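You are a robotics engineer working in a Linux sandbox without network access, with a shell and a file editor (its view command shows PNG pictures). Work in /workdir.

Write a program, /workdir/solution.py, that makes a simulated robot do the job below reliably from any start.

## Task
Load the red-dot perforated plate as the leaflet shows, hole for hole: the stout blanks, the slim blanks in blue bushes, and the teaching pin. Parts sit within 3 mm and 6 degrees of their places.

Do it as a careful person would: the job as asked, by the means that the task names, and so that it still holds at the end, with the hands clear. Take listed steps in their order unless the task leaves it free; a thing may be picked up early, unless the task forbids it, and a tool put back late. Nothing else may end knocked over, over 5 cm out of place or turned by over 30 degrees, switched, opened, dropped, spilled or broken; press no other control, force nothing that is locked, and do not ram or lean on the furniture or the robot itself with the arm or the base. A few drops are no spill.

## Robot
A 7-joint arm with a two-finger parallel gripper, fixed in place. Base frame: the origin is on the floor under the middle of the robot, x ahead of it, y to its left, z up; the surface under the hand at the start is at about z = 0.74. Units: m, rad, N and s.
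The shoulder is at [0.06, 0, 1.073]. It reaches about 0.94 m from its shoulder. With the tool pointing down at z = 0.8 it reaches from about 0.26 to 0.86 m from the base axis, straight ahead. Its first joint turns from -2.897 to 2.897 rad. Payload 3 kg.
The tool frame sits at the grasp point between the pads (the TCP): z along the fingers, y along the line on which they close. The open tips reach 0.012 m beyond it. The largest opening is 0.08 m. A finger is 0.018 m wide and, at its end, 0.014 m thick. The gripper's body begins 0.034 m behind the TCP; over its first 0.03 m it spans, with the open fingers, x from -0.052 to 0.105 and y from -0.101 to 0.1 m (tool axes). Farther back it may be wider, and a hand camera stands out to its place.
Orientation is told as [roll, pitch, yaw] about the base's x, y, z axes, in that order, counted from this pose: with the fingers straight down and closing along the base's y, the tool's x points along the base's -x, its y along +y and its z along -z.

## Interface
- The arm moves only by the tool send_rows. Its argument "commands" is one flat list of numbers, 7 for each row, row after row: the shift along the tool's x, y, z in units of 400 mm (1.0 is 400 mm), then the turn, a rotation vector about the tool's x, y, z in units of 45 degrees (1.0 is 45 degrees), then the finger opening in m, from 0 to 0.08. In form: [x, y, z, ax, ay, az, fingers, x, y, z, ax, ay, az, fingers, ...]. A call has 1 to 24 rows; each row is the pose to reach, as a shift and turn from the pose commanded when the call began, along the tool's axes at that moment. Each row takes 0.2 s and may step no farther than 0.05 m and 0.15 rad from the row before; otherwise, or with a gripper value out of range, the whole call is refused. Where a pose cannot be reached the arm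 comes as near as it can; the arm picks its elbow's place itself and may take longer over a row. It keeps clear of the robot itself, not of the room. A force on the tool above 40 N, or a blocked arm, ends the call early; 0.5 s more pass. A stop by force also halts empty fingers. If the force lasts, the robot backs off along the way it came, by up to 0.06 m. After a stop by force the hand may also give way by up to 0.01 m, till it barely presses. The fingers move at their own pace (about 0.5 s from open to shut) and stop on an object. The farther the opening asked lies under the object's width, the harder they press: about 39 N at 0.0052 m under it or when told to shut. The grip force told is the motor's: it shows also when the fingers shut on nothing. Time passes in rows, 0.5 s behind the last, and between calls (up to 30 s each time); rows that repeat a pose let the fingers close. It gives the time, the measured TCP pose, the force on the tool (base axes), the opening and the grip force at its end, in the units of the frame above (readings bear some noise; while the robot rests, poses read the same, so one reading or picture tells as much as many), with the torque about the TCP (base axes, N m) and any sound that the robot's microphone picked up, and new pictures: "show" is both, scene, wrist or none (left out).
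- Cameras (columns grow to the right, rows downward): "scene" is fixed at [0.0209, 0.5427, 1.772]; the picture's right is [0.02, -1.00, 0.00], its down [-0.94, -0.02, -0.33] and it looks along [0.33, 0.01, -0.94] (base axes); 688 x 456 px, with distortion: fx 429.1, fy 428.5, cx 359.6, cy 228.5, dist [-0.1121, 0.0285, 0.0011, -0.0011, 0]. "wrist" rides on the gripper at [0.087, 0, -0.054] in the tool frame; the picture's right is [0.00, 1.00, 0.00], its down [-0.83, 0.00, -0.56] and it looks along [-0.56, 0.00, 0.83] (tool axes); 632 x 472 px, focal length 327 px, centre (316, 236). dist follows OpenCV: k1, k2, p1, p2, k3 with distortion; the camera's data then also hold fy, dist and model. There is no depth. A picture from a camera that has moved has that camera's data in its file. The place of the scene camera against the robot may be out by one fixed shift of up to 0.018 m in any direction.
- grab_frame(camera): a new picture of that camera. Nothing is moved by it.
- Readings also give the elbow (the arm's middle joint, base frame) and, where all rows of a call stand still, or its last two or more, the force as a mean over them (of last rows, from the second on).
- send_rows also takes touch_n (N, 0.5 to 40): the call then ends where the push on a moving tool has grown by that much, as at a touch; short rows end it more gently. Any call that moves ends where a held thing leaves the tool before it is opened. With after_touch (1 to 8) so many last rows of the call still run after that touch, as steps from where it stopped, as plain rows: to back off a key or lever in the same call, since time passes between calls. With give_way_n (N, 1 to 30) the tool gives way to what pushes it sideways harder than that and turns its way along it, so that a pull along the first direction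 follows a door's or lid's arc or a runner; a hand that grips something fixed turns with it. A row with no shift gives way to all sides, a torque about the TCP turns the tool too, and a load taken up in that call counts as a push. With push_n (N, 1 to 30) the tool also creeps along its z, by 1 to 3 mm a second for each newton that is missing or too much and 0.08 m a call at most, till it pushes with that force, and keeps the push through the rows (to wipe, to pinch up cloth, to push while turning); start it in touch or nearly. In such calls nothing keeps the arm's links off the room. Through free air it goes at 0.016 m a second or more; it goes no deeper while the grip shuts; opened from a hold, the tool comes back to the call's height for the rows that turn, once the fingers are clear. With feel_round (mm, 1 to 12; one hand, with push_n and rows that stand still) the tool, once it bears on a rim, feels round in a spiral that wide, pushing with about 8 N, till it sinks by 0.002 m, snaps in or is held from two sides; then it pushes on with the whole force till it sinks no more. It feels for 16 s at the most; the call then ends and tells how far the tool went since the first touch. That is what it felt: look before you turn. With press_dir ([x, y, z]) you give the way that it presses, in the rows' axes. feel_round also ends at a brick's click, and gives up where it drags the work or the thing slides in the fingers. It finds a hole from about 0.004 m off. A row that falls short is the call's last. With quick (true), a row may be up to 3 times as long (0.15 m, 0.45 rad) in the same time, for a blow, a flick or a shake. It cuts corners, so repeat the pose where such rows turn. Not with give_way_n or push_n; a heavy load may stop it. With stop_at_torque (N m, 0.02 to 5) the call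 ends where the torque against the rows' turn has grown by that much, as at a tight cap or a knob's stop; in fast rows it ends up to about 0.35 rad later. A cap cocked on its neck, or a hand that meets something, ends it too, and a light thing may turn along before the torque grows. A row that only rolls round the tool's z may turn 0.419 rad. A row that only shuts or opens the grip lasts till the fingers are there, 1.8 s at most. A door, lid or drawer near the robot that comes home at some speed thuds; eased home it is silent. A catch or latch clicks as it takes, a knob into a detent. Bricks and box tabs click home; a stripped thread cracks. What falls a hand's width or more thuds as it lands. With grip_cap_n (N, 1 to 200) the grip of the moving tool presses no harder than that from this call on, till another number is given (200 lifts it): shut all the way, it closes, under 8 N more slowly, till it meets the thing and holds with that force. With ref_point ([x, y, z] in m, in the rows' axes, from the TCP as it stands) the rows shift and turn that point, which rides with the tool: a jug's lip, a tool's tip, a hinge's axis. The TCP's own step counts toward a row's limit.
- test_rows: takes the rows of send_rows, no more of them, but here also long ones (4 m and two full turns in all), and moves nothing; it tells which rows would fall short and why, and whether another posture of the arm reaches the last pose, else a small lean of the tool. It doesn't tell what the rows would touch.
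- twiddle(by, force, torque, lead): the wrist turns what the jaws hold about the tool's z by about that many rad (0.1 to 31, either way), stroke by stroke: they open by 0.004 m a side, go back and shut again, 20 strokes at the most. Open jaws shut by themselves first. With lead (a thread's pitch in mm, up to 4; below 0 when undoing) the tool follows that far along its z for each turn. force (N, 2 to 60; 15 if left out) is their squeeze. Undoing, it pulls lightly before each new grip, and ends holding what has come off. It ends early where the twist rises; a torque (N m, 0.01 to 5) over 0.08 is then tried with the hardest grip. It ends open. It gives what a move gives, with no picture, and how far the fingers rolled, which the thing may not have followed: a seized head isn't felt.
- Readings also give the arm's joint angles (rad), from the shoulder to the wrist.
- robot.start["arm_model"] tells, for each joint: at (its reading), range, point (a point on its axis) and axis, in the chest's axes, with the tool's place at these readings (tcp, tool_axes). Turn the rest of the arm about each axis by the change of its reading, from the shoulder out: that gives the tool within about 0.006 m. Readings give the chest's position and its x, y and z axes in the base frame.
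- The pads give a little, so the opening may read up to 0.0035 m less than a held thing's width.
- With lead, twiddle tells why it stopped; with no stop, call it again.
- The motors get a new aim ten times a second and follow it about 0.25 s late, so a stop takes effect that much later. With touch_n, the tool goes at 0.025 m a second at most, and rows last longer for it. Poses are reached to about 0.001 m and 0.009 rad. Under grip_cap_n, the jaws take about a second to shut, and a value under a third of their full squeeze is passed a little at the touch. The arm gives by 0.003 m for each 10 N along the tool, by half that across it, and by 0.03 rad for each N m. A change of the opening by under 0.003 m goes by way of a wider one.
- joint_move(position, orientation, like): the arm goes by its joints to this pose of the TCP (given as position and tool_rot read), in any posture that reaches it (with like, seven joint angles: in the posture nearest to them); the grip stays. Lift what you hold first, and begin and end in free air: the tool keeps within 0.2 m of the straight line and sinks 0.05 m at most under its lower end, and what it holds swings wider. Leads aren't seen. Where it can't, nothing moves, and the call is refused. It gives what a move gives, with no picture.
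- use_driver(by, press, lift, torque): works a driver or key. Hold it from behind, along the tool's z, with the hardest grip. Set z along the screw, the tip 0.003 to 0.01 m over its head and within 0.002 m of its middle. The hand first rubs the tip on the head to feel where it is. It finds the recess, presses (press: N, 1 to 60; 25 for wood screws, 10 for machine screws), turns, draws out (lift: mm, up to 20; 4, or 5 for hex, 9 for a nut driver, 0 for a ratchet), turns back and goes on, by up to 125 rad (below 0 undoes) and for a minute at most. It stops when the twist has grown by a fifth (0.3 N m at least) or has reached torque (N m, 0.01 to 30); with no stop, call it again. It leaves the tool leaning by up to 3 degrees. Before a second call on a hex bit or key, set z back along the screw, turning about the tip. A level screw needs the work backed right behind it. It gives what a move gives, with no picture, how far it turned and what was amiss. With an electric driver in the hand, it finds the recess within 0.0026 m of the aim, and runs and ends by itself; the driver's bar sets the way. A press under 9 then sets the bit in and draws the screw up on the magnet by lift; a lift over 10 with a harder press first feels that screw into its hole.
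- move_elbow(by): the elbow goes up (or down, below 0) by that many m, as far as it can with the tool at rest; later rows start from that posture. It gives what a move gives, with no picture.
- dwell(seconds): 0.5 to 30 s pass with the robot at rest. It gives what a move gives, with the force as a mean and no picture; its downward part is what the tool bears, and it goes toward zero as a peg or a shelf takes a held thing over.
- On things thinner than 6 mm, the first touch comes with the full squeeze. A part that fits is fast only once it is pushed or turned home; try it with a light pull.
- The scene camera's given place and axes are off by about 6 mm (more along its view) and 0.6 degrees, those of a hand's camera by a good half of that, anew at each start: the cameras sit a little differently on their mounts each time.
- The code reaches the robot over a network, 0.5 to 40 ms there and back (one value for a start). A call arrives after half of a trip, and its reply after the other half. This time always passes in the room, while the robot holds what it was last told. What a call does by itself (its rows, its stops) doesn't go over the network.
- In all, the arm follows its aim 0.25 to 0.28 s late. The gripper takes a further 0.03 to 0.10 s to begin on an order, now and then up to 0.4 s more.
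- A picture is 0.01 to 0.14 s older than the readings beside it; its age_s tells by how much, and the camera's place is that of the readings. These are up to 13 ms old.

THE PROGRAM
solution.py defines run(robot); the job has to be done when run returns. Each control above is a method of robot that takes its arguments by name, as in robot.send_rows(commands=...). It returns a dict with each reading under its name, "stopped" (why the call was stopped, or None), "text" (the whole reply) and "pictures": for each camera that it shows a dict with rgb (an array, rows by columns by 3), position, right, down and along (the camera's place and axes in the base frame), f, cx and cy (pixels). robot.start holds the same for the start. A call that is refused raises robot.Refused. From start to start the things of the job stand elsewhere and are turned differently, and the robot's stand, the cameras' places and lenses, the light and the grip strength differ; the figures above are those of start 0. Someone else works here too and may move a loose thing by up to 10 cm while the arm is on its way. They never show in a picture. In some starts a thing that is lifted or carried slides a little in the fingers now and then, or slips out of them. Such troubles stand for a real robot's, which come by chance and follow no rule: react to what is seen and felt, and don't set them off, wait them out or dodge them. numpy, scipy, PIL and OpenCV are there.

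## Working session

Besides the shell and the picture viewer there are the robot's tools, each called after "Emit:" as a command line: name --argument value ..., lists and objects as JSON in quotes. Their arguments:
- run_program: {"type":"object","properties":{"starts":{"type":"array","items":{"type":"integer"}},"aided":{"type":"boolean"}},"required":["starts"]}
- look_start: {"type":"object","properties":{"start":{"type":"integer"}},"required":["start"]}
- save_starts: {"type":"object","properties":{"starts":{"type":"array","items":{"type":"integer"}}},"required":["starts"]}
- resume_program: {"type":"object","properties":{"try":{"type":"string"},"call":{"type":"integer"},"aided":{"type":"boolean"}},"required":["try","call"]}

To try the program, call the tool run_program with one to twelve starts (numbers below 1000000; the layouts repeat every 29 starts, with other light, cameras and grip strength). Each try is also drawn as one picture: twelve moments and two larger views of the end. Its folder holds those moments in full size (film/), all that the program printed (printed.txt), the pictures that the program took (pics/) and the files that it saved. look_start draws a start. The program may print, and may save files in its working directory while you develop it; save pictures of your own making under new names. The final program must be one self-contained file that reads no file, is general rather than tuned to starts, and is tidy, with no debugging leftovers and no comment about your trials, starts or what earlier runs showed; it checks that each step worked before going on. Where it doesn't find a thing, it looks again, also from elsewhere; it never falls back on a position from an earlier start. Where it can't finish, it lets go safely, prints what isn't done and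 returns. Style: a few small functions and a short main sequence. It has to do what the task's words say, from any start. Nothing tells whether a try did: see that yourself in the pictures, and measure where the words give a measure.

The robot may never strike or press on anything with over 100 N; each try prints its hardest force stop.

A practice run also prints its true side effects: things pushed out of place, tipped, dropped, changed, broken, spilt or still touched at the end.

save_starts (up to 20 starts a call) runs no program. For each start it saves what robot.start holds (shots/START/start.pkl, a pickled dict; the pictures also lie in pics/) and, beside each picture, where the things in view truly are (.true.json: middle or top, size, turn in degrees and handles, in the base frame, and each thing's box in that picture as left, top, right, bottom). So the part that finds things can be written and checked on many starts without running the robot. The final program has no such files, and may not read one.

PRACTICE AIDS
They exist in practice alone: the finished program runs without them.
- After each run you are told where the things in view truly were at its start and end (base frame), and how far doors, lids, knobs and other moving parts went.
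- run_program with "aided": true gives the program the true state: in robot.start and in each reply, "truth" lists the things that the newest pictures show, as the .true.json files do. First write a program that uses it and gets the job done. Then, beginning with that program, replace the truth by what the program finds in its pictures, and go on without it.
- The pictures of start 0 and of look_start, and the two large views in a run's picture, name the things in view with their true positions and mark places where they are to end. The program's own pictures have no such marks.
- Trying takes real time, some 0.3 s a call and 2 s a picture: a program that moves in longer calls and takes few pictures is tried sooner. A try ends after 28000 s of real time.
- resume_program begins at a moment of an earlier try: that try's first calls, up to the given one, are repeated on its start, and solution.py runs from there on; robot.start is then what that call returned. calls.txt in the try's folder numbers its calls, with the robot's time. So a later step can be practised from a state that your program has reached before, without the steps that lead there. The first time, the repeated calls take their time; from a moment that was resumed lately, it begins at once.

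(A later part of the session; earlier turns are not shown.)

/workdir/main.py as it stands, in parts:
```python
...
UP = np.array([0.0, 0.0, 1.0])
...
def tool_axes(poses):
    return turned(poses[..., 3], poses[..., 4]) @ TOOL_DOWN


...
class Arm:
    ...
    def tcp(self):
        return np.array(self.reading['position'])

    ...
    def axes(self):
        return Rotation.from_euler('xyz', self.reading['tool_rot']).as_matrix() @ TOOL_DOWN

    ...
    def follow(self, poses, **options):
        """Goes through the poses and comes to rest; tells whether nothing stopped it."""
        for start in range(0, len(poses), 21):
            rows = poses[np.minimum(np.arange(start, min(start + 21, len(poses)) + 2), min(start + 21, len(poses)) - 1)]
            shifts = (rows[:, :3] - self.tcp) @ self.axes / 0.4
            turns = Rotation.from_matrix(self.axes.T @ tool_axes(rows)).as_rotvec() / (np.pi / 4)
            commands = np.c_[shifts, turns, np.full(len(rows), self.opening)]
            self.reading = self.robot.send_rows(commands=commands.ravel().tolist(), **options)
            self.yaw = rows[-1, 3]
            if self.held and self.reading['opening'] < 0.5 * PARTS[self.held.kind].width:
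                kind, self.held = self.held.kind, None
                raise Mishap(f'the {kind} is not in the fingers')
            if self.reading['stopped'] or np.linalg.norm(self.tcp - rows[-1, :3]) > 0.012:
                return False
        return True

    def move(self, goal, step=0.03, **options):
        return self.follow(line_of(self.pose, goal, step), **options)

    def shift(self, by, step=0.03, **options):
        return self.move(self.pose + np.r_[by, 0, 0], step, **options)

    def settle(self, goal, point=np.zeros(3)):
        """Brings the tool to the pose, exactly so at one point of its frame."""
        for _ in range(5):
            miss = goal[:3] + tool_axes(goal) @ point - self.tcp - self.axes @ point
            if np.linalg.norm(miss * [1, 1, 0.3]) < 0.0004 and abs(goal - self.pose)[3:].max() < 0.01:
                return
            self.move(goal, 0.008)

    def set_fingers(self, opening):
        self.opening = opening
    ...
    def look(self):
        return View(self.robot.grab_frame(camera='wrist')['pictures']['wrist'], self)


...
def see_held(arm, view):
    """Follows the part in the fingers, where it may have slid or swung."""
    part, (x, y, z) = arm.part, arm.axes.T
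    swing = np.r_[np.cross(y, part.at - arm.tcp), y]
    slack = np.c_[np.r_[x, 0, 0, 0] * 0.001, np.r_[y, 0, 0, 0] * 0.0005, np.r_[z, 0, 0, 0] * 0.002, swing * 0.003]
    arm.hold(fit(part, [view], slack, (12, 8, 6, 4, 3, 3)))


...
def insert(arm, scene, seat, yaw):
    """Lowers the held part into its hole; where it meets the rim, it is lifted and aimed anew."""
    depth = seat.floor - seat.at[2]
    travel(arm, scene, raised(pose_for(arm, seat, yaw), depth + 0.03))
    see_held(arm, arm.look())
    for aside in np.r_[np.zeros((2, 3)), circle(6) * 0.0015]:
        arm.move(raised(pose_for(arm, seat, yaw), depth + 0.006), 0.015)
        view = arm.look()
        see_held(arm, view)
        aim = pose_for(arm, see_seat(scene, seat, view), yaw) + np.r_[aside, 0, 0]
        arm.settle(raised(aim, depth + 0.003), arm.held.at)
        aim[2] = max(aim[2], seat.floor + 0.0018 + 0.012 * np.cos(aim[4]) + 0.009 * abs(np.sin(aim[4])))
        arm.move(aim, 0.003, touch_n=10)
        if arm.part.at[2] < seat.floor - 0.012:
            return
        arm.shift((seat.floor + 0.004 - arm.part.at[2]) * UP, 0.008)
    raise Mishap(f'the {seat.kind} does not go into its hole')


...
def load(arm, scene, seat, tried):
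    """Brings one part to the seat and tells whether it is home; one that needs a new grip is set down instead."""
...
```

View /workdir/tmp/a.png

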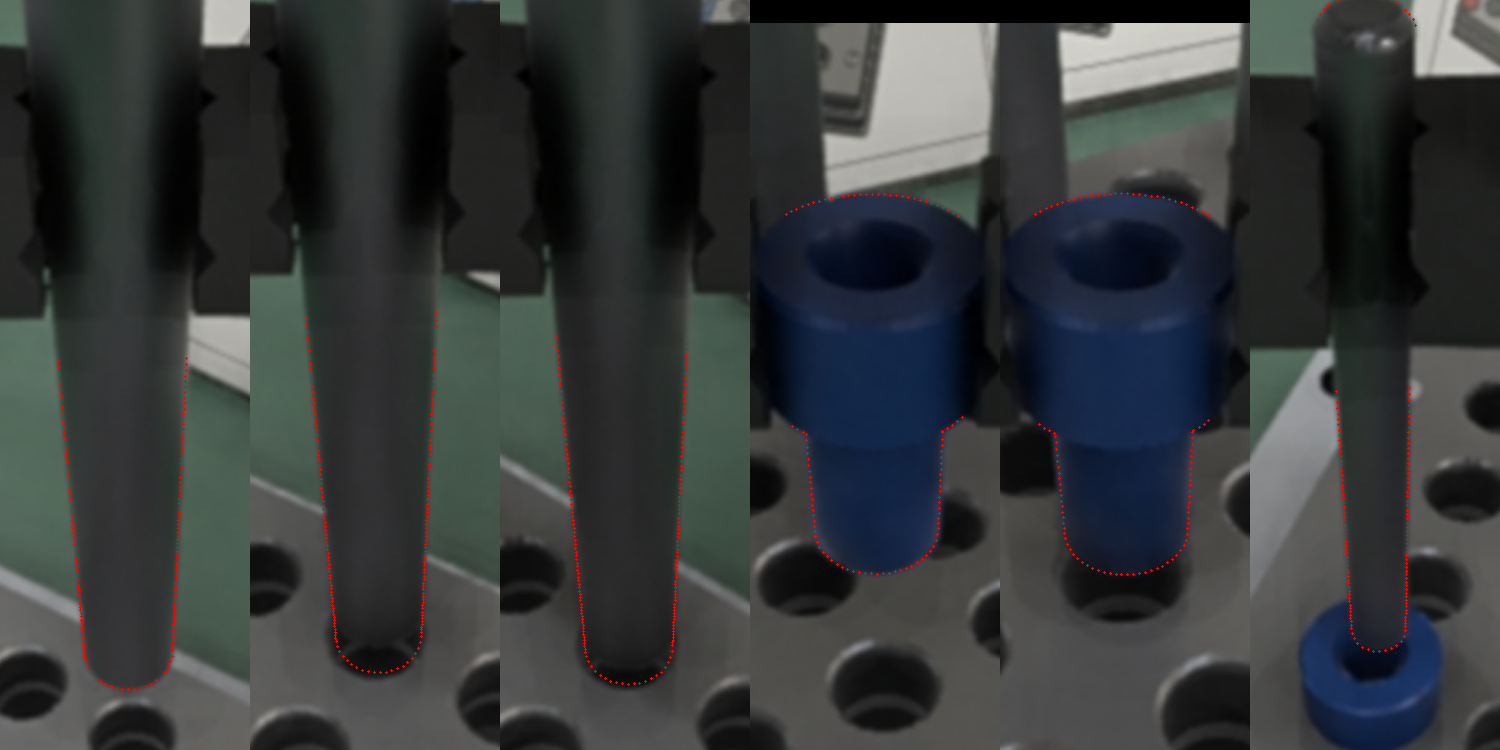

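```bash
cd /workdir; python - <<'E'
import pickle,numpy as np
L=pickle.load(open('runs/012_start4/log.pkl','rb'))
for i in list(range(62,81))+list(range(108,136))+list(range(156,171)):
    n,k,r=L[i]
    print(i,n[:4],len(k.get('commands',[]))//7,k.get('touch_n',''),'t%.1f'%r['time'],r['position'],r['tool_rot'],r['force'],r['opening'],r.get('sound',''))
print(L[160][2]['text']); print(L[160][2].keys())
E
```

```text
Traceback (most recent call last):
  File "<stdin>", line 5, in <module>
KeyError: 'time'
```

```bash
cd /workdir; cat > calls.py <<'E'
import pickle,sys,numpy as np
L=pickle.load(open(sys.argv[1]+'/log.pkl','rb'))
for rg in sys.argv[2:]:
  a,b=map(int,rg.split('-'))
  for i in range(a,min(b+1,len(L))):
    n,k,r=L[i]
    if n=='grab_frame': print(i,'pic',r['pictures']['wrist'].get('age_s')); continue
    print(i,n[:4],len(k.get('commands',[]))//7,k.get('touch_n',''),'t%.1f'%r['time'],r['position'],r['tool_rot'],r['force'],r['opening'],r['gripper_force'],r.get('sound',''),'STOP' if r.get('stopped') else '')
E
python calls.py runs/012_start4 62-80 108-135 156-170; python - <<'E'
import pickle
L=pickle.load(open('/workdir/runs/012_start4/log.pkl','rb'))
print(L[160][2]['text'][:900]); print(L[160][2].keys());print(L[158][2].keys())
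E
```

```text
62 pic 0.04
63 send 9  t120.3 [0.7127, -0.0656, 0.8652] [-0.004, 0.001, 0.646] [0.3, 0.5, -2.0] 0.0137 21.9  
64 pic 0.023
65 send 3  t121.5 [0.7147, -0.0648, 0.8633] [0.002, -0.005, 0.654] [1.8, 0.8, -2.0] 0.0137 21.6  
66 send 3  t122.7 [0.7146, -0.0637, 0.8637] [0.002, -0.005, 0.654] [0.5, 0.4, -1.9] 0.0137 22.7  
67 send 3  t123.8 [0.7146, -0.0639, 0.8641] [-0.003, 0.002, 0.646] [0.1, -0.9, -1.8] 0.0137 22.2  
68 send 12 10 t125.2 [0.7154, -0.0639, 0.8617] [-0.003, 0.002, 0.646] [0.0, -0.5, 0.1] 0.0137 22.0  STOP
69 send 3  t126.4 [0.7143, -0.0644, 0.8646] [0.003, 0.002, 0.647] [0.3, -0.8, -2.2] 0.0137 22.2  
70 send 3  t127.5 [0.7153, -0.0646, 0.8672] [-0.003, -0.003, 0.656] [-0.3, -0.1, -2.4] 0.0137 21.8  
71 pic 0.045
72 send 3  t128.7 [0.7145, -0.0645, 0.8634] [0.009, -0.003, 0.648] [0.7, -0.5, -1.9] 0.0137 21.6  
73 send 3  t129.9 [0.7144, -0.0643, 0.8637] [-0.001, -0.003, 0.647] [0.4, 0.7, -1.9] 0.0137 22.3  
74 send 3  t131.0 [0.7132, -0.0649, 0.8628] [-0.003, -0.003, 0.647] [0.7, -0.7, -2.0] 0.0137 21.8  
75 send 3  t132.1 [0.7149, -0.0654, 0.8632] [-0.002, -0.003, 0.657] [0.3, 1.3, -2.9] 0.0137 21.8  
76 send 3  t133.2 [0.7139, -0.0639, 0.8642] [0.003, 0.004, 0.648] [-0.6, -0.8, -2.1] 0.0137 22.1  
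77 send 12 10 t136.2 [0.7139, -0.0644, 0.837] [-0.002, -0.004, 0.648] [-0.1, -0.8, -0.8] 0.0137 22.2  
78 send 5  t137.7 [0.7144, -0.0644, 0.8364] [-0.002, -0.004, 0.648] [-0.1, 0.3, 0.6] 0.0218 0.1  
79 send 7  t139.6 [0.7151, -0.0655, 0.8856] [0.003, -0.009, 0.647] [-0.4, -0.3, 0.3] 0.0218 0.1  
80 pic 0.033
108 pic 0.04
109 send 11  t187.3 [0.7669, -0.2111, 0.8864] [0.003, -0.002, -0.044] [0.7, 0.3, 0.1] 0.0286 0.0  
110 send 3  t188.4 [0.7681, -0.2112, 0.883] [0.003, -0.002, -0.044] [0.5, -0.1, 0.2] 0.0286 0.2  
111 pic 0.024
112 send 6  t190.2 [0.7675, -0.2124, 0.8121] [-0.005, 0.0, -0.035] [-0.2, -0.5, -1.0] 0.0286 0.1  
113 pic 0.031
114 send 3  t191.5 [0.767, -0.2108, 0.8131] [-0.005, 0.0, -0.035] [0.4, 0.7, -0.1] 0.0286 0.0  
115 send 10 5 t194.0 [0.7665, -0.2096, 0.7776] [0.004, -0.002, -0.044] [-0.2, 0.5, -0.1] 0.0286 0.0  
116 send 3  t195.1 [0.7676, -0.211, 0.7735] [0.004, -0.002, -0.044] [0.3, -0.1, 0.6] 0.0286 0.0  
117 send 3  t196.2 [0.7678, -0.2108, 0.7726] [-0.004, 0.009, -0.035] [0.2, -0.1, 0.1] 0.0286 0.1  
118 send 3  t197.4 [0.7663, -0.2117, 0.7736] [0.003, -0.002, -0.044] [0.0, -0.3, 0.3] 0.0286 0.0  
119 send 3  t198.5 [0.7663, -0.2117, 0.7736] [0.004, -0.002, -0.035] [-0.9, 0.5, -0.5] 0.0286 0.1  
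120 send 3  t199.6 [0.767, -0.2106, 0.7728] [-0.005, 0.0, -0.043] [-0.2, 0.4, 0.1] 0.0286 0.1  
121 send 5  t201.2 [0.767, -0.2105, 0.7729] [-0.005, 0.0, -0.043] [0.1, -0.9, 0.4] 0.0197 21.8  
122 send 7  t203.1 [0.7676, -0.2112, 0.808] [0.004, -0.001, -0.044] [0.5, -0.6, -0.3] 0.0197 22.6  
123 send 16  t206.9 [0.6422, 0.0036, 0.9076] [0.0, 0.004, -0.138] [0.5, 0.1, 0.3] 0.0197 22.2  
124 pic 0.035
125 send 8  t209.1 [0.6444, 0.003, 0.817] [0.0, -0.001, -0.145] [-0.6, -0.9, -0.3] 0.0197 22.3  
126 pic 0.032
127 send 3  t210.3 [0.6439, 0.0043, 0.8149] [0.0, -0.001, -0.145] [0.1, -0.1, 0.3] 0.0197 22.3  
128 send 3  t211.5 [0.6438, 0.0045, 0.8138] [0.0, -0.001, -0.145] [-0.7, 0.8, 0.7] 0.0197 21.6  
129 send 3  t212.6 [0.6437, 0.0034, 0.814] [0.0, -0.001, -0.145] [0.0, 0.3, 0.3] 0.0197 21.7  
130 send 3  t213.7 [0.6427, 0.0033, 0.8151] [-0.002, -0.001, -0.145] [-0.1, -0.2, 0.1] 0.0197 22.3  
131 send 3  t214.8 [0.6435, 0.0033, 0.8139] [0.0, -0.001, -0.145] [-0.5, 0.7, -0.6] 0.0197 21.9  
132 send 10 10 t217.3 [0.6437, 0.0044, 0.793] [0.0, -0.003, -0.145] [-1.0, -0.9, 1.3] 0.0196 22.0  
133 send 5  t218.9 [0.6436, 0.0044, 0.7927] [0.0, 0.005, -0.136] [-0.2, 0.9, -0.7] 0.0277 0.1  
134 send 7  t220.8 [0.6424, 0.0035, 0.8432] [0.0, 0.003, -0.138] [0.3, 0.7, 0.5] 0.0277 0.1  
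135 pic 0.02
156 pic 0.024
157 send 4  t260.2 [0.6443, -0.0433, 0.8156] [0.002, 0.002, -0.52] [-0.2, 0.0, 0.5] 0.0192 22.1  
158 pic 0.022
159 send 3  t261.5 [0.6443, -0.0424, 0.8131] [-0.004, -0.009, -0.529] [-0.2, -0.2, -0.1] 0.0192 22.2  
160 send 9 10 t262.8 [0.6436, -0.0425, 0.8095] [0.004, -0.006, -0.529] [-0.4, 0.4, 0.2] 0.0192 21.9  STOP
161 send 3  t263.9 [0.6439, -0.0431, 0.8147] [-0.002, -0.005, -0.524] [-0.2, 0.0, -0.1] 0.0192 21.3  
162 send 3  t265.0 [0.6448, -0.0434, 0.8155] [-0.002, -0.003, -0.524] [0.4, -0.6, -0.4] 0.0192 21.6  
163 pic 0.041
164 send 3  t266.3 [0.6453, -0.0429, 0.8129] [-0.002, -0.003, -0.524] [0.5, -0.4, 0.4] 0.0192 22.6  
165 send 3  t267.4 [0.6442, -0.0428, 0.8121] [0.004, 0.007, -0.523] [-0.4, -0.1, -0.3] 0.0192 22.2  
166 send 3  t268.5 [0.6442, -0.0427, 0.8129] [-0.002, -0.004, -0.515] [-0.1, -0.7, -0.8] 0.0192 21.9  
167 send 9 10 t270.8 [0.6437, -0.0422, 0.7927] [-0.003, -0.002, -0.523] [-2.9, 0.6, -0.1] 0.0192 22.2  
168 send 5  t272.4 [0.644, -0.0417, 0.7926] [0.006, 0.002, -0.524] [0.4, 0.2, 0.4] 0.0269 0.0  
169 send 7  t274.3 [0.6444, -0.0414, 0.8429] [-0.003, -0.002, -0.524] [-0.8, -0.7, -0.8] 0.0269 0.0  
170 pic 0.04
time: 262.8
position: [0.6436, -0.0425, 0.8095]
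tool_rot: [0.004, -0.006, -0.529]
force: [-0.4, 0.4, 0.2]
moment: [0.01, 0.02, 0.0]
opening: 0.0192
gripper_force: 21.9
joint angles: [0.422, 0.595, -0.48, 2.063, 0.489, 0.586, 0.127]
elbow: [0.2945, 0.0611, 1.2922]
joints allow a turn about the tool's z of: [2.269, -4.712]
chest position: [-0.0003, -0.0001, 1.0732]
chest axes: [[1.0, 0.0, 0.0], [0.0, 1.0, 0.0], [0.0, 0.0, 1.0]]
stopped in row 4: the force on the tool changed by as much as was asked; the commanded pose now lies on the row's line, as far along as the tool got
dict_keys(['stopped', 'text', 'time', 'position', 'tool_rot', 'force', 'moment', 'opening', 'gripper_force', 'joint angles', 'elbow', "joints allow a turn about the tool's z of", 'chest position', 'chest axes', 'stopped in row 4', 'truth', 'pictures'])
dict_keys(['stopped', 'text', 'taken', 'truth', 'pictures'])
```

```bash
cd /workdir; cat > cmd_.py <<'E'
import pickle,sys,numpy as np,main as m
from scipy.spatial.transform import Rotation as R
np.set_printoptions(precision=1,suppress=True,linewidth=200)
L=pickle.load(open(sys.argv[1]+'/log.pkl','rb'))
def meas(r): return np.array(r['position']),R.from_euler('xyz',r['tool_rot']).as_matrix()@m.TOOL_DOWN
p,A=meas(L[0][2]); a,b=map(int,sys.argv[2].split('-'))
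for i,(n,k,r) in enumerate(L[1:b+1],1):
    if n!='send_rows': continue
    c=np.array(k['commands']).reshape(-1,7)[-1]
    d=A@c[:3]*0.4; w=A@c[3:6]*np.pi/4
    p=p+d; A=A@R.from_rotvec(c[3:6]*np.pi/4).as_matrix()
    q,B=meas(r)
    if r['stopped']: p,A=q,B
    if i>=a: print(i,'step',d*1000,w*1000,'\tcmd',p*1000,'err',(q-p)*1000,R.from_matrix(B@A.T).as_rotvec()*1000,'tool',(q-p)@A*1000,R.from_matrix(A.T@B).as_rotvec()*1000,'STOP' if r['stopped'] else '')
E
python cmd_.py runs/012_start4 30-68;  python cmd_.py runs/012_start4 109-134
```

```text
31 step [  38.2 -148.5    0.3] [ 161.4 -129.4  810.7] 	cmd [ 667.5  165.1 1051.8] err [ 0.1 -1.2 -1.1] [-2.5  0.1  3.2] tool [ 1.1 -0.4  1.1] [ 0.5  2.4 -3.2] 
32 step [  -2.2    1.7 -114.4] [ 3.8  3.1 -6.5] 	cmd [665.2 166.7 937.3] err [-1.5 -0.3 -1.1] [ 0.5 -0.6  0.7] tool [0.7 1.4 1.1] [ 0.5 -0.6 -0.7] 
34 step [  1.6  -1.6 -69.9] [-3.   0.8  2.5] 	cmd [666.8 165.2 867.4] err [-1.3 -0.2 -0.6] [ 3.5 -1.4 -1.8] tool [0.5 1.2 0.6] [ 0.5 -3.7  1.8] 
36 step [ -0.3  -0.2 -35.3] [-3.   0.8  2.5] 	cmd [666.5 164.9 832.2] err [-1.1 -0.1  0.5] [ 0.1  1.5 -0.4] tool [ 0.4  1.  -0.5] [-1.5  0.2  0.4] 
37 step [-0.2  0.1 -5.2] [ 3.3 -2.9 -1.5] 	cmd [666.3 165.  827. ] err [-0.8 -0.4  0.4] [-3.2  4.4  1.1] tool [ 0.6  0.7 -0.4] [-3.5  4.2 -1.1] 
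38 step [0. 0. 0.] [-0.5 -1.9 -0. ] 	cmd [666.3 165.  827. ] err [-0.9 -0.4  0.5] [-2.7  6.4  1.1] tool [ 0.6  0.8 -0.5] [-5.5  4.2 -1.1] 
39 step [-0.2 -0.1 35. ] [-0.5 -1.9 -0. ] 	cmd [666.1 164.9 862. ] err [-0.4  0.3 -0.3] [-4.4 -0.4  1.1] tool [-0.2  0.5  0.3] [ 1.5  4.2 -1.2] 
40 step [  47.6 -184.9   27.3] [   4.2    9.1 -797.7] 	cmd [713.7 -20.  889.3] err [-0.5  0.8 -0.2] [-4.3  3.3  5.9] tool [0.  0.9 0.2] [ 2.1  5.  -5.8] 
42 step [  0.5   0.  -23.8] [-0.4 -3.4 -4.7] 	cmd [714.2 -20.  865.5] err [ 0.3  0.8 -0.4] [ 1.9 -1.5  0.6] tool [-0.6  0.5  0.4] [-0.9 -2.3 -0.6] 
44 step [0.3 0.9 2.7] [-5.1  2.9  5.3] 	cmd [714.5 -19.1 868.2] err [ 0.3  1.1 -0.8] [-1.6 -3.5 -4.7] tool [-0.8  0.8  0.8] [ 3.1 -2.2  4.7] 
45 step [ -0.1  -0.3 -26.9] [3.5 2.  5.3] 	cmd [714.4 -19.4 841.3] err [-0.4  0.5 -0.1] [-3.3  3.6 -1. ] tool [0.1 0.6 0.1] [1.1 4.8 1. ] 
46 step [0. 0. 0.] [-1.7 -1.  -0. ] 	cmd [714.4 -19.4 841.3] err [-0.4  0.5 -0.1] [-1.6  4.6 -1. ] tool [0.1 0.6 0.1] [-0.9  4.8  1. ] 
47 step [-0.2 -0.1 50. ] [-1.7 -1.  -0. ] 	cmd [714.1 -19.5 891.3] err [ 1.1 -0.   0.2] [ 0.1  5.6 -1. ] tool [-0.9 -0.6 -0.2] [-2.9  4.8  1. ] 
49 step [-72.3 222.9  44.7] [  1.7  -7.2 761.6] 	cmd [641.8 203.4 936.1] err [-1.1  0.2 -1.8] [-0.4  3.7 -0.5] tool [0.2 1.1 1.8] [-3.4  1.4  0.5] 
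50 step [ 2.7 -0.1  2.4] [ 0.5  1.9 -0.5] 	cmd [644.5 203.3 938.4] err [-1.3  0.1 -1.9] [-0.9  1.7 -0.1] tool [0.3 1.3 1.9] [-1.4  1.4  0.1] 
52 step [  0.3  -0.5 -69.9] [ 0.5  1.9 -0.5] 	cmd [644.8 202.8 868.6] err [-0.6  0.4 -1.1] [-1.4 -0.2  0.4] tool [-0.2  0.7  1.1] [ 0.6  1.3 -0.4] 
54 step [-1.1 -0.3  0.1] [ 0.5  1.9 -0.5] 	cmd [643.7 202.6 868.6] err [-0.4  0.7 -1.1] [-2.  -2.1  0.8] tool [-0.6  0.6  1.1] [ 2.6  1.3 -0.8] 
55 step [ -0.2  -0.3 -35.9] [ 0.5  1.9 -0.5] 	cmd [643.5 202.3 832.7] err [ 0.1  0.2 -0.6] [-2.5 -4.1  1.3] tool [-0.2 -0.   0.6] [ 4.6  1.2 -1.3] 
56 step [-0.5  0.5 -4.5] [ 0.5  1.9 -0.5] 	cmd [643.1 202.7 828.1] err [ 0.6 -0.2 -0.6] [-2.4  3.2  1.7] tool [ 0.1 -0.7  0.6] [-2.4  3.2 -1.7] 
57 step [-0.5  0.4  0.1] [-0.1 -7.3 -0.5] 	cmd [642.5 203.2 828.2] err [-0.3 -0.3 -0.4] [-2.9  1.3  3.2] tool [0.4 0.2 0.4] [-0.4  3.1 -3.2] 
58 step [ 1.   0.  -0.2] [ 0.5  1.9 -1.4] 	cmd [643.5 203.2 827.9] err [-0.2 -0.3 -0. ] [-3.4 -0.7  4.6] tool [0.4 0.1 0. ] [ 1.6  3.1 -4.6] 
59 step [0. 0. 0.] [0.6 1.9 0. ] 	cmd [643.5 203.2 827.9] err [-0.2 -0.3 -0. ] [-4.  -2.6  4.6] tool [0.4 0.1 0. ] [ 3.6  3.1 -4.6] 
60 step [ 0.1 -0.1 35. ] [0.6 1.9 0. ] 	cmd [643.5 203.1 862.9] err [-0.9  0.   0.4] [-2.6  2.2  3.6] tool [ 0.3  0.9 -0.4] [-1.4  3.1 -3.6] 
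61 step [  69.9 -269.    92.1] [  -1.4   -2.6 -635.8] 	cmd [713.4 -65.9 955. ] err [0.1 0.7 1.2] [ 2.  -0.5 -0.6] tool [-0.5  0.5 -1.2] [-1.3 -1.6  0.6] 
63 step [  0.2  -0.2 -90.7] [-4.8  3.   4.2] 	cmd [713.6 -66.1 864.3] err [-0.9  0.5  0.9] [-1.7 -2.3 -4.8] tool [ 0.4  1.  -0.9] [ 2.7 -0.8  4.8] 
65 step [ 1.9  1.5 -1.2] [ 5.5 -0.6  4.2] 	cmd [715.5 -64.6 863.1] err [-0.8 -0.2  0.2] [ 1.3 -2.9 -1.1] tool [ 0.7  0.4 -0.2] [ 0.7 -3.   1.1] 
66 step [-0.1  0.7  0.7] [-2.9  0.5 -3.8] 	cmd [715.4 -64.  863.9] err [-0.8  0.3 -0.2] [ 4.2 -3.4  2.7] tool [0.5 0.7 0.2] [-1.3 -5.2 -2.7] 
67 step [-0.  -0.4  0.3] [-2.9  0.5 -3.8] 	cmd [715.4 -64.4 864.2] err [-0.8  0.5 -0.1] [-1.1 -1.4 -1.5] tool [0.3 0.9 0.1] [ 1.7 -0.4  1.6] 
68 step [ -0.   -0.2 -27.4] [ 5.3 -2.   4.2] 	cmd [715.4 -63.9 861.7] err [0. 0. 0.] [0. 0. 0.] tool [0. 0. 0.] [0. 0. 0.] STOP
109 step [  53.1 -100.3    0.7] [  -2.3   -5.5 -728.7] 	cmd [ 767.5 -211.   887.6] err [-0.6 -0.1 -1.2] [5.5 0.5 2.3] tool [ 0.6 -0.1  1.2] [-5.5  0.8 -2.3] 
110 step [ 0.7  0.1 -3.7] [-2.9  2.1  4.3] 	cmd [ 768.2 -210.9  883.9] err [-0.1 -0.3 -0.9] [ 8.4 -1.5 -2. ] tool [ 0.1 -0.3  0.9] [-8.5 -1.2  2. ] 
112 step [ -1.   -0.3 -70.2] [-2.9  2.1  4.3] 	cmd [ 767.2 -211.2  813.7] err [ 0.3 -1.2 -1.6] [ 3.4 -1.3  2.8] tool [-0.4 -1.2  1.6] [-3.5 -1.2 -2.8] 
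114 step [-0.4  1.3  1.2] [ 5.  -0.3 -4.7] 	cmd [ 766.7 -209.9  814.8] err [ 0.3 -0.9 -1.7] [-1.6 -1.   7.5] tool [-0.3 -0.9  1.8] [ 1.5 -1.1 -7.5] 
115 step [  0.   -0.3 -35.8] [ 5.  -0.3 -4.7] 	cmd [ 766.8 -210.2  779. ] err [-0.3  0.6 -1.4] [ 2.4 -3.1  3.2] tool [0.3 0.6 1.4] [-2.5 -3.  -3.2] 
116 step [ 0.5 -1.5 -4.3] [-3.9  2.1  4.3] 	cmd [ 767.3 -211.7  774.7] err [ 0.3  0.7 -1.2] [ 6.3 -5.2 -1.1] tool [-0.3  0.7  1.2] [-6.5 -4.9  1.1] 
117 step [-0.5 -0.1 -0.2] [-3.9  2.1  4.3] 	cmd [ 766.8 -211.8  774.5] err [ 1.   1.  -1.9] [2.6 4.  3.6] tool [-1.   1.1  1.9] [-2.4  4.1 -3.7] 
118 step [-0.7 -0.3  0.7] [ 3.6 -9.2 -4.7] 	cmd [ 766.  -212.1  775.1] err [ 0.3  0.4 -1.5] [ 5.5  1.9 -0.6] tool [-0.3  0.5  1.5] [-5.4  2.2  0.6] 
119 step [ 0.8  0.6 -0.3] [-2.9  2.1  4.3] 	cmd [ 766.8 -211.6  774.8] err [-0.5 -0.1 -1.2] [ 9.5 -0.1  4.1] tool [ 0.5 -0.1  1.2] [-9.5  0.2 -4.1] 
120 step [ 0.8  0.6 -0.3] [-3.9  2.  -4.7] 	cmd [ 767.5 -211.   774.5] err [-0.5  0.4 -1.7] [4.5 0.2 0.8] tool [0.6 0.4 1.7] [-4.4  0.3 -0.8] 
121 step [0. 0. 0.] [ 5.  -0.2  0. ] 	cmd [ 767.5 -211.   774.5] err [-0.5  0.5 -1.6] [-0.5  0.4  0.8] tool [0.6 0.5 1.6] [ 0.6  0.3 -0.8] 
122 step [-0. -0. 35.] [ 5.  -0.2  0. ] 	cmd [ 767.5 -211.   809.5] err [ 0.1 -0.2 -1.5] [ 3.4 -0.8 -0.2] tool [-0.1 -0.2  1.5] [-3.4 -0.7  0.2] 
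123 step [-124.2  215.1   98.1] [ -4.    1.1 -99.9] 	cmd [643.4   4.1 907.6] err [-1.2 -0.5  0. ] [4.  3.1 5.7] tool [ 1.1 -0.6 -0. ] [-3.5  3.6 -5.7] 
125 step [  1.7  -0.4 -89.9] [-0.6 -3.9 -5.9] 	cmd [645.    3.7 817.6] err [-0.6 -0.7 -0.6] [3.8 2.  4.6] tool [ 0.5 -0.8  0.6] [-3.5  2.5 -4.6] 
127 step [-0.8  0.7 -2.7] [0.1 0.9 1.1] 	cmd [644.2   4.5 815. ] err [-0.3 -0.2 -0.1] [3.7 1.1 3.5] tool [ 0.3 -0.2  0.1] [-3.5  1.6 -3.5] 
128 step [-0.3 -0.5 -0.6] [0.1 0.9 1.1] 	cmd [643.8   3.9 814.4] err [-0.   0.6 -0.6] [3.5 0.1 2.3] tool [0.1 0.6 0.6] [-3.5  0.6 -2.3] 
129 step [-0.2 -0.7  0.6] [0.1 0.9 1.1] 	cmd [643.6   3.2 815. ] err [ 0.1  0.2 -1. ] [ 3.4 -0.8  1.2] tool [-0.1  0.3  1. ] [-3.5 -0.3 -1.2] 
130 step [-0.1  0.4  0.3] [0.1 0.9 1.1] 	cmd [643.4   3.5 815.3] err [-0.7 -0.2 -0.2] [ 1.3 -1.5  0.1] tool [ 0.7 -0.3  0.2] [-1.5 -1.3 -0.1] 
131 step [ 0.9  0.4 -0.8] [2.1 0.7 1.1] 	cmd [644.3   4.  814.5] err [-0.8 -0.7 -0.6] [ 1.1 -2.4 -1. ] tool [ 0.7 -0.8  0.7] [-1.5 -2.2  1. ] 
132 step [  0.    0.4 -21.2] [0.1 0.9 1.1] 	cmd [644.3   4.4 793.3] err [-0.6  0.  -0.3] [ 0.7 -5.3 -2.1] tool [ 0.6 -0.1  0.3] [-1.5 -5.2  2.1] 
133 step [0. 0. 0.] [0. 0. 0.] 	cmd [644.3   4.4 793.3] err [-0.7  0.  -0.6] [1.9 2.6 6.9] tool [ 0.7 -0.1  0.6] [-1.5  2.8 -6.9] 
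134 step [-0.1  0.1 50. ] [ 0. -0. -0.] 	cmd [644.2   4.5 843.3] err [-1.8 -1.  -0.1] [1.6 0.6 4.9] tool [ 1.6 -1.2  0.1] [-1.5  0.8 -4.9] 
```

```bash
cd /workdir; python - <<'E'
import pickle
L=pickle.load(open('/workdir/runs/012_start4/log.pkl','rb'))
for i in range(33,50):
    print(i,L[i][0],[(t['centre']) for t in L[i][2].get('truth',[]) if 'stout' in t['name']])
print(L[48][2]['truth'][0])
E
cat runs/012_start4/printed.txt; ls runs/012_start4
```

```text
33 grab_frame [[0.622, 0.242, 0.796], [0.644, 0.204, 0.796], [0.665, 0.165, 0.796]]
34 send_rows [[0.622, 0.242, 0.796], [0.644, 0.204, 0.796], [0.665, 0.165, 0.796]]
35 grab_frame [[0.622, 0.242, 0.796], [0.644, 0.204, 0.796], [0.665, 0.165, 0.796]]
36 send_rows [[0.622, 0.242, 0.796], [0.644, 0.204, 0.796], [0.665, 0.165, 0.796]]
37 send_rows [[0.622, 0.242, 0.796], [0.644, 0.204, 0.796], [0.665, 0.165, 0.796]]
38 send_rows [[0.622, 0.242, 0.796], [0.644, 0.204, 0.796], [0.665, 0.165, 0.796]]
39 send_rows [[0.622, 0.242, 0.796], [0.644, 0.204, 0.796], [0.666, 0.166, 0.83]]
40 send_rows [[0.622, 0.242, 0.796], [0.644, 0.204, 0.796], [0.714, -0.019, 0.857]]
41 grab_frame [[0.622, 0.242, 0.796], [0.644, 0.204, 0.796], [0.714, -0.019, 0.857]]
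42 send_rows [[0.622, 0.242, 0.796], [0.644, 0.204, 0.796], [0.715, -0.019, 0.834]]
43 grab_frame [[0.622, 0.242, 0.796], [0.644, 0.204, 0.796], [0.715, -0.019, 0.834]]
44 send_rows [[0.622, 0.242, 0.796], [0.644, 0.204, 0.796], [0.715, -0.018, 0.836]]
45 send_rows [[0.622, 0.242, 0.796], [0.644, 0.204, 0.796], [0.714, -0.019, 0.81]]
46 send_rows [[0.622, 0.242, 0.796], [0.644, 0.204, 0.796], [0.714, -0.019, 0.805]]
47 send_rows [[0.622, 0.242, 0.796], [0.644, 0.204, 0.796], [0.714, -0.019, 0.805]]
48 grab_frame [[0.622, 0.242, 0.796], [0.644, 0.204, 0.796], [0.714, -0.019, 0.805]]
49 send_rows [[0.622, 0.242, 0.796], [0.644, 0.204, 0.796], [0.714, -0.019, 0.805]]
{'name': 'stout carbide blank', 'centre': [0.622, 0.242, 0.796], 'size': [0.014, 0.014, 0.1], 'yaw': 120.0, 'tilt': 0, 'foot_top_z': [0.746, 0.846]}
The plate is loaded.
calls.txt
film
film.png
log.pkl
pics
printed.txt
solution.py
trace.txt
```

```bash
cd /workdir; python - <<'E'
s=open('main.py').read()
s=s.replace('''            turns = Rotation.from_matrix(self.axes.T @ tool_axes(rows)).as_rotvec() / (np.pi / 4)
            commands = np.c_[shifts, turns, np.full(len(rows), self.opening)]
''','''            turns = Rotation.from_matrix(self.axes.T @ tool_axes(rows)).as_rotvec()
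            commands = np.c_[shifts, turns * (abs(turns).max() > 0.007) / (np.pi / 4), np.full(len(rows), self.opening)]
''')
s=s.replace('''        for _ in range(5):
            miss = goal[:3] + tool_axes(goal) @ point - self.tcp - self.axes @ point
            if np.linalg.norm(miss * [1, 1, 0.3]) < 0.0004 and abs(goal - self.pose)[3:].max() < 0.01:
                return
            self.move(goal, 0.008)
''','''        for _ in range(5):
            miss = goal[:3] + tool_axes(goal) @ point - self.tcp - self.axes @ point
            if abs(goal - self.pose)[3:].max() > 0.012:
                self.move(goal, 0.008)
            elif np.linalg.norm(miss * [1, 1, 0.5]) > 0.0006:
                self.shift(miss, 0.008)
''')
s=s.replace('''        arm.move(aim, 0.003, touch_n=10)
''','''        arm.shift((aim[2] - arm.tcp[2]) * UP, 0.003, touch_n=12)
''')
s=s.replace('''        view = arm.look()
        see_held(arm, view)
        aim =''','''        view = arm.look()
        aim =''')
open('main.py','w').write(s)
E
cat > watch.py <<'E'
"""tells from an aided log when things slid in the hand or moved elsewhere"""
import pickle,sys,numpy as np,main as m
from scipy.spatial.transform import Rotation as R
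np.set_printoptions(precision=1,suppress=True,linewidth=200)
for path in sys.argv[1:]:
    L=pickle.load(open(path+'/log.pkl','rb')); print(path); known=[]; last=None; r0=None
    for i,(n,k,r) in enumerate(L):
        if 'position' in r: r0=r
        if r.get('sound') or 'heard' in r.get('text','') or 'sound' in r.get('text',''): print('  ',i,'SOUND',[l for l in r['text'].split('\n') if 'sound' in l or 'heard' in l])
        p=np.array(r0['position']); A=R.from_euler('xyz',r0['tool_rot']).as_matrix()@m.TOOL_DOWN
        gripping=r0['gripper_force']>5 and r0['opening']>0.004; now=None
        for t in r.get('truth') or []:
            c=np.array(t['centre']); q=(c-p)@A*1000
            if gripping and np.linalg.norm(q[:2])<25 and abs(q[2])<60 and abs(q[1])<4 and t['name'].split()[0] in('stout','slim','reducing','teaching') and abs(min(t['size'])-r0['opening'])<0.004:
                now=q,t['tilt']
                if last is not None and (np.linalg.norm(q-last[0])>1.8 or abs(t['tilt']-last[1])>1.5): print('  ',i,'t%.0f'%r0['time'],'in hand',t['name'][:6],last[0],'->',q,'tilt',last[1],t['tilt'],'pitch %.0f'%np.degrees(np.arccos(-A[2,2])),'z %.3f'%p[2],r0['opening'],r0['gripper_force'])
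                continue
            if not any(nm==t['name'] and np.linalg.norm(c-o)<0.003 for nm,o in known):
                if i>31 and np.linalg.norm(c[:2]-p[:2])>0.004 or i>31 and t['tilt']>3: print('  ',i,'t%.0f'%r0['time'],'new place',t['name'],t['centre'],t['yaw'],t['tilt'],'tcp',p.round(3).tolist())
                known.append((t['name'],c))
        last=now if gripping else None
E
python watch.py runs/012_start4
```

```text
runs/012_start4
   109 t187 new place marker pen [0.955, -0.565, 0.749] -20.0 0 tcp [0.767, -0.211, 0.886]
   132 t217 in hand reduci [-0.5 -0.2 15.9] -> [-0.3 -0.4 16. ] tilt 0 3 pitch 0 z 0.793 0.0196 22.0
   222 t347 in hand reduci [ 1.4  0.3 15.8] -> [ 2.2 -0.4 15.5] tilt 0 2 pitch 10 z 0.794 0.0202 22.3
```

Emit:
run_program --starts '[1,3,7,8]' --aided true

```text
start 1: the program ran to its end; ended at 629 s after 381 calls; force stops 0; side effects: none; picture: runs/013_start1/film.png
truly, at the start (base frame, m): stout carbide blank middle [0.376, 0.726, 0.796], turned 152.0 degrees; stout carbide blank middle [0.414, 0.705, 0.796], turned 152.0 degrees; stout carbide blank middle [0.453, 0.684, 0.796], turned 152.0 degrees; teaching pin middle [0.252, 0.695, 0.781], turned -92.0 degrees; reducing bush middle [0.819, 0.39, 0.756], turned -126.0 degrees; slim carbide blank middle [0.655, 0.36, 0.786], turned 141.0 degrees; reducing bush middle [0.846, 0.225, 0.756], turned -14.0 degrees; slim carbide blank middle [0.689, 0.332, 0.786], turned 141.0 degrees; reducing bush middle [0.749, 0.14, 0.756], turned 176.0 degrees; slim carbide blank middle [0.723, 0.304, 0.786], turned 141.0 degrees; reducing bush middle [0.696, 0.421, 0.756], turned -124.0 degrees; slim carbide blank middle [0.757, 0.276, 0.786], turned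 141.0 degrees; wide blank holder middle [0.689, 0.297, 0.755], turned -39.0 degrees
truly, at the end (base frame, m): stout carbide blank middle [0.619, 0.532, 0.805], turned 152.0 degrees; stout carbide blank middle [0.586, 0.565, 0.805], turned 118.0 degrees; stout carbide blank middle [0.553, 0.598, 0.805], turned 130.0 degrees; teaching pin middle [0.536, 0.45, 0.796], turned -129.0 degrees; reducing bush middle [0.553, 0.499, 0.775], turned -27.0 degrees; slim carbide blank middle [0.487, 0.564, 0.795], turned 111.0 degrees; reducing bush middle [0.52, 0.532, 0.775], turned -23.0 degrees; slim carbide blank middle [0.52, 0.533, 0.795], turned 178.0 degrees; reducing bush middle [0.585, 0.466, 0.775], turned 120.0 degrees; slim carbide blank middle [0.553, 0.499, 0.795], turned 133.0 degrees; reducing bush middle [0.487, 0.564, 0.775], turned 66.0 degrees; slim carbide blank middle [0.585, 0.465, 0.795], turned 167.0 degrees; narrow blank holder middle [0.395, 0.715, 0.755], turned -28.0 degrees
Looking again: the fingers did not close on the bush.
The plate is loaded.

start 3: the program ran to its end; ended at 970 s after 569 calls; force stops 0; side effects: none; picture: runs/013_start3/film.png
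truly, at the start (base frame, m): stout carbide blank middle [0.57, 0.306, 0.796], turned 101.0 degrees; stout carbide blank middle [0.579, 0.263, 0.796], turned 101.0 degrees; stout carbide blank middle [0.587, 0.22, 0.796], turned 101.0 degrees; teaching pin middle [0.659, 0.238, 0.781], turned 146.0 degrees; reducing bush middle [0.489, -0.244, 0.756], turned 110.0 degrees; slim carbide blank middle [0.729, -0.187, 0.786], turned 87.0 degrees; reducing bush middle [0.508, -0.024, 0.756], turned -40.0 degrees; slim carbide blank middle [0.727, -0.231, 0.786], turned 87.0 degrees; reducing bush middle [0.874, -0.224, 0.756], turned -13.0 degrees; slim carbide blank middle [0.725, -0.275, 0.786], turned 87.0 degrees; reducing bush middle [0.561, -0.18, 0.756], turned -4.0 degrees; slim carbide blank middle [0.723, -0.319, 0.786], turned 87.0 degrees; red-dot perforated plate middle [0.655, 0.035, 0.767], turned -90.0 degrees; wide blank holder middle [0.699, -0.252, 0.755], turned -93.0 degrees
truly, at the end (base frame, m): stout carbide blank middle [0.713, -0.01, 0.805], turned 92.0 degrees; stout carbide blank middle [0.713, 0.036, 0.805], turned 54.0 degrees; stout carbide blank middle [0.714, 0.082, 0.805], turned 79.0 degrees; teaching pin middle [0.597, -0.01, 0.796], turned 124.0 degrees; reducing bush middle [0.643, 0.012, 0.775], turned 124.0 degrees; slim carbide blank middle [0.644, 0.106, 0.795], turned 78.0 degrees; reducing bush middle [0.644, 0.105, 0.775], turned -71.0 degrees; slim carbide blank middle [0.643, 0.058, 0.795], turned 49.0 degrees; reducing bush middle [0.644, -0.033, 0.775], turned -8.0 degrees; slim carbide blank middle [0.643, 0.012, 0.795], turned 89.0 degrees; reducing bush middle [0.643, 0.058, 0.775], turned -43.0 degrees; slim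 carbide blank middle [0.643, -0.033, 0.795], turned 121.0 degrees; narrow blank holder middle [0.574, 0.285, 0.755], turned -79.0 degrees
Looking again: no pin is in sight and within reach.
Looking again: no pin is in sight and within reach.
Looking again: no pin is in sight and within reach.
Looking again: no pin is in sight and within reach.
Looking again: no pin is in sight and within reach.
Looking again: no pin is in sight and within reach.
Looking again: no pin is in sight and within reach.
Not done

start 7: the program ran to its end; ended at 919 s after 548 calls; force stops 0; side effects: none; picture: runs/013_start7/film.png
truly, at the start (base frame, m): stout carbide blank middle [0.732, 0.365, 0.796], turned 61.0 degrees; stout carbide blank middle [0.711, 0.326, 0.796], turned 61.0 degrees; stout carbide blank middle [0.69, 0.288, 0.796], turned 61.0 degrees; teaching pin middle [0.675, 0.351, 0.781], turned 160.0 degrees; reducing bush middle [0.834, -0.222, 0.756], turned 160.0 degrees; slim carbide blank middle [0.717, -0.142, 0.786], turned 68.0 degrees; reducing bush middle [0.51, 0.104, 0.756], turned 68.0 degrees; slim carbide blank middle [0.7, -0.183, 0.786], turned 68.0 degrees; reducing bush middle [0.538, -0.233, 0.756], turned 152.0 degrees; slim carbide blank middle [0.684, -0.224, 0.786], turned 68.0 degrees; reducing bush middle [0.776, -0.101, 0.756], turned -70.0 degrees; slim carbide blank middle [0.667, -0.264, 0.786], turned 68.0 degrees; red-dot perforated plate middle [0.655, 0.085, 0.767], turned -90.0 degrees; wide blank holder middle [0.667, -0.193, 0.755], turned -112.0 degrees
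truly, at the end (base frame, m): stout carbide blank middle [0.713, 0.039, 0.805], turned 53.0 degrees; stout carbide blank middle [0.713, 0.084, 0.805], turned 14.0 degrees; stout carbide blank middle [0.714, 0.131, 0.805], turned 48.0 degrees; teaching pin middle [0.596, 0.039, 0.796], turned 136.0 degrees; reducing bush middle [0.643, 0.016, 0.775], turned -154.0 degrees; slim carbide blank middle [0.644, 0.154, 0.795], turned 60.0 degrees; reducing bush middle [0.644, 0.154, 0.775], turned 14.0 degrees; slim carbide blank middle [0.644, 0.108, 0.795], turned 25.0 degrees; reducing bush middle [0.644, 0.062, 0.775], turned 176.0 degrees; slim carbide blank middle [0.644, 0.061, 0.795], turned 94.0 degrees; reducing bush middle [0.643, 0.108, 0.775], turned -106.0 degrees; slim carbide blank middle [0.644, 0.016, 0.795], turned 116.0 degrees; narrow blank holder middle [0.721, 0.346, 0.755], turned -119.0 degrees
Looking again: no pin is in sight and within reach.
Looking again: no pin is in sight and within reach.
Looking again: no pin is in sight and within reach.
Looking again: no pin is in sight and within reach.
Looking again: no pin is in sight and within reach.
Looking again: no pin is in sight and within reach.
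Looking again: no pin is in sight and within reach.
The plate is loaded.

start 8: the program ran to its end; ended at 998 s after 562 calls; force stops 0; side effects: none; picture: runs/013_start8/film.png
truly, at the start (base frame, m): stout carbide blank middle [0.646, 0.26, 0.796], turned 66.0 degrees; stout carbide blank middle [0.628, 0.22, 0.796], turned 66.0 degrees; stout carbide blank middle [0.61, 0.179, 0.796], turned 66.0 degrees; teaching pin middle [0.781, 0.16, 0.781], turned 112.0 degrees; reducing bush middle [0.497, -0.19, 0.756], turned 178.0 degrees; slim carbide blank middle [0.723, -0.227, 0.786], turned 106.0 degrees; reducing bush middle [0.792, -0.039, 0.756], turned -51.0 degrees; slim carbide blank middle [0.735, -0.269, 0.786], turned 106.0 degrees; reducing bush middle [0.732, -0.457, 0.756], turned -177.0 degrees; slim carbide blank middle [0.748, -0.311, 0.786], turned 106.0 degrees; reducing bush middle [0.519, -0.14, 0.756], turned -21.0 degrees; slim carbide blank middle [0.76, -0.353, 0.786], turned 106.0 degrees; narrow blank holder middle [0.637, 0.24, 0.755], turned -114.0 degrees; red-dot perforated plate middle [0.655, -0.015, 0.767], turned -90.0 degrees
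truly, at the end (base frame, m): stout carbide blank middle [0.714, -0.061, 0.805], turned 59.0 degrees; stout carbide blank middle [0.714, -0.014, 0.805], turned 28.0 degrees; stout carbide blank middle [0.713, 0.031, 0.805], turned 50.0 degrees; teaching pin middle [0.597, -0.06, 0.796], turned 105.0 degrees; reducing bush middle [0.644, 0.009, 0.775], turned 112.0 degrees; slim carbide blank middle [0.644, 0.055, 0.795], turned 69.0 degrees; reducing bush middle [0.644, -0.083, 0.775], turned 54.0 degrees; slim carbide blank middle [0.644, 0.009, 0.795], turned 134.0 degrees; reducing bush middle [0.644, -0.037, 0.775], turned -72.0 degrees; slim carbide blank middle [0.644, -0.037, 0.795], turned 116.0 degrees; reducing bush middle [0.644, 0.055, 0.775], turned -42.0 degrees; slim carbide blank middle [0.644, -0.083, 0.795], turned 153.0 degrees; narrow blank holder middle [0.637, 0.24, 0.755], turned -114.0 degrees
Looking again: a bush is no longer where it was.
Looking again: the slim is not in the fingers.
Looking again: no pin is in sight and within reach.
Looking again: no pin is in sight and within reach.
Looking again: no pin is in sight and within reach.
Looking again: part of the plan is hidden.
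Looking again: no pin is in sight and within reach.
Looking again: no pin is in sight and within reach.
Not done
```

```bash
cd /workdir; python watch.py runs/013_start{1,3,7,8} | cut -c1-200; for s in 1 3 7 8; do echo == $s; grep -E "MISHAP|stop@|is_home pin|False|REST|plan .*[^t]$" runs/013_start$s/trace.txt | cut -c1-170 | head -24; done
```

```text
runs/013_start1
   34 t73 new place box of nitrile gloves [0.445, 1.047, 0.773] -41.0 0 tcp [0.454, 0.683, 0.938]
   107 t182 new place marker pen [1.11, 0.382, 0.749] 25.0 0 tcp [0.696, 0.42, 0.889]
   158 t265 new place reducing bush [0.82, 0.171, 0.749] 120.0 85 tcp [0.749, 0.14, 0.812]
   233 t404 in hand reduci [-8.2  0.4 14.1] -> [-8.2  0.1 14.2] tilt 81 1 pitch 52 z 0.880 0.0189 36.6
   239 t411 new place reducing bush [0.585, 0.467, 0.775] 121.0 0 tcp [0.59, 0.463, 0.796]
runs/013_start3
   55 t107 new place box of nitrile gloves [0.955, 0.475, 0.773] -86.0 0 tcp [0.577, 0.264, 0.868]
   191 t310 new place marker pen [0.955, -0.465, 0.749] -20.0 0 tcp [0.868, -0.228, 0.946]
   197 t318 new place leaflet [0.883, 0.023, 0.873] -89.0 0 tcp [0.871, -0.226, 0.776]
   211 t339 new place reducing bush [0.644, -0.034, 0.775] -7.0 0 tcp [0.641, -0.037, 0.795]
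runs/013_start7
   32 t74 new place box of nitrile gloves [0.955, 0.525, 0.773] -86.0 0 tcp [0.69, 0.288, 0.937]
   114 t195 in hand reduci [-0.9 -0.7 16.8] -> [-0.6  0.2 19.5] tilt 0 0 pitch 0 z 0.808 0.0191 32.5
   129 t213 in hand reduci [-0.6 -0.2 19.7] -> [-0.5  0.4 19.5] tilt 0 3 pitch 0 z 0.795 0.0188 32.6
   133 t223 new place marker pen [0.955, -0.415, 0.749] -20.0 0 tcp [0.777, -0.101, 0.888]
   311 t497 in hand teachi [-1.2 -0.2 21.3] -> [-1.  -0.1 21.3] tilt 0 2 pitch 1 z 0.841 0.0201 32.8
runs/013_start8
   34 t76 new place box of nitrile gloves [0.955, 0.425, 0.773] -86.0 0 tcp [0.609, 0.18, 0.869]
   123 t222 new place reducing bush [0.484, -0.108, 0.756] 178.0 0 tcp [0.495, -0.19, 0.813]
   182 t347 new place marker pen [0.955, -0.515, 0.749] -20.0 0 tcp [0.731, -0.454, 0.881]
== 1
[161] MISHAP the fingers did not close on the bush
[348 0.0s] is_home pin True s0.70 [ 0.6 -0.1  0.5]
[381 0.1s] is_home pin True s0.90 [0.6 0.1 0.3]
== 3
   stop@114 stopped in row 5: the force on the tool changed by as much as was asked; the commanded pos [-0.3, -0.8, 0.3]
   stop@120 stopped in row 5: the force on the tool changed by as much as was asked; the commanded pos [-1.0, -0.3, 2.9]
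   stop@128 stopped in row 5: the force on the tool changed by as much as was asked; the commanded pos [0.2, 0.5, 1.0]
[333 0.0s] is_home pin True s0.68 [0.1 0.5 0.9]
[366 0.1s] is_home pin True s0.91 [0.6 0.2 0.4]
[366] MISHAP no pin is in sight and within reach
[399 0.1s] is_home pin True s0.91 [0.7 0.3 0.2]
[399] MISHAP no pin is in sight and within reach
[433 0.1s] is_home pin True s0.90 [0.7 0.3 0.5]
[433] MISHAP no pin is in sight and within reach
[466 0.1s] is_home pin True s0.91 [0.6 0.2 0.4]
[466] MISHAP no pin is in sight and within reach
[499 0.1s] is_home pin True s0.91 [0.6 0.3 0.4]
[499] MISHAP no pin is in sight and within reach
[533 0.1s] is_home pin True s0.91 [0.6 0.3 0.4]
[533] MISHAP no pin is in sight and within reach
[566 0.1s] is_home pin True s0.91 [0.6 0.2 0.4]
[566] MISHAP no pin is in sight and within reach
== 7
   stop@124 stopped in row 4: the force on the tool changed by as much as was asked; the commanded pos [0.0, 0.1, 1.0]
   stop@194 stopped in row 4: the force on the tool changed by as much as was asked; the commanded pos [-1.7, -0.8, 1.4]
   stop@312 stopped in row 11: the force on the tool changed by as much as was asked; the commanded po [-1.8, 0.6, 1.0]
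[315 0.0s] is_home pin True s0.69 [-0.3 -0.2  0.4]
[315] MISHAP no pin is in sight and within reach
[348 0.1s] is_home pin True s0.91 [-0.1 -0.2  0.4]
[348] MISHAP no pin is in sight and within reach
[381 0.1s] is_home pin True s0.90 [-0.1 -0.2  0.4]
[381] MISHAP no pin is in sight and within reach
[415 0.1s] is_home pin True s0.88 [-0.2 -0.2  0.3]
[415] MISHAP no pin is in sight and within reach
[448 0.1s] is_home pin True s0.90 [-0.1 -0.2  0.4]
[448] MISHAP no pin is in sight and within reach
[481 0.1s] is_home pin True s0.90 [-0.1 -0.2  0.3]
[481] MISHAP no pin is in sight and within reach
[515 0.1s] is_home pin True s0.91 [-0.2 -0.2  0.4]
[515] MISHAP no pin is in sight and within reach
[548 0.1s] is_home pin True s0.90 [-0.2 -0.2  0.3]
== 8
[124] MISHAP a bush is no longer where it was
   stop@228 stopped in row 5: the force on the tool changed by as much as was asked; the commanded pos [-0.7, 0.4, 1.8]
   stop@246 stopped in row 7: the held thing left the tool; the commanded pose is now the measured one [-0.5, -0.3, -0.1]
[246] MISHAP the slim is not in the fingers
[392 0.0s] is_home pin True s0.70 [-0.4 -0.   1.2]
[392] MISHAP no pin is in sight and within reach
[426 0.1s] is_home pin True s0.91 [0.4 0.3 0.5]
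[426] MISHAP no pin is in sight and within reach
[459 0.1s] is_home pin True s0.91 [0.5 0.4 0.6]
[459] MISHAP no pin is in sight and within reach
[492] MISHAP part of the plan is hidden
[526 0.1s] is_home pin True s0.91 [0.4 0.3 0.4]
[526] MISHAP no pin is in sight and within reach
[559 0.1s] is_home pin True s0.91 [0.5 0.4 0.6]
[559] MISHAP no pin is in sight and within reach
```

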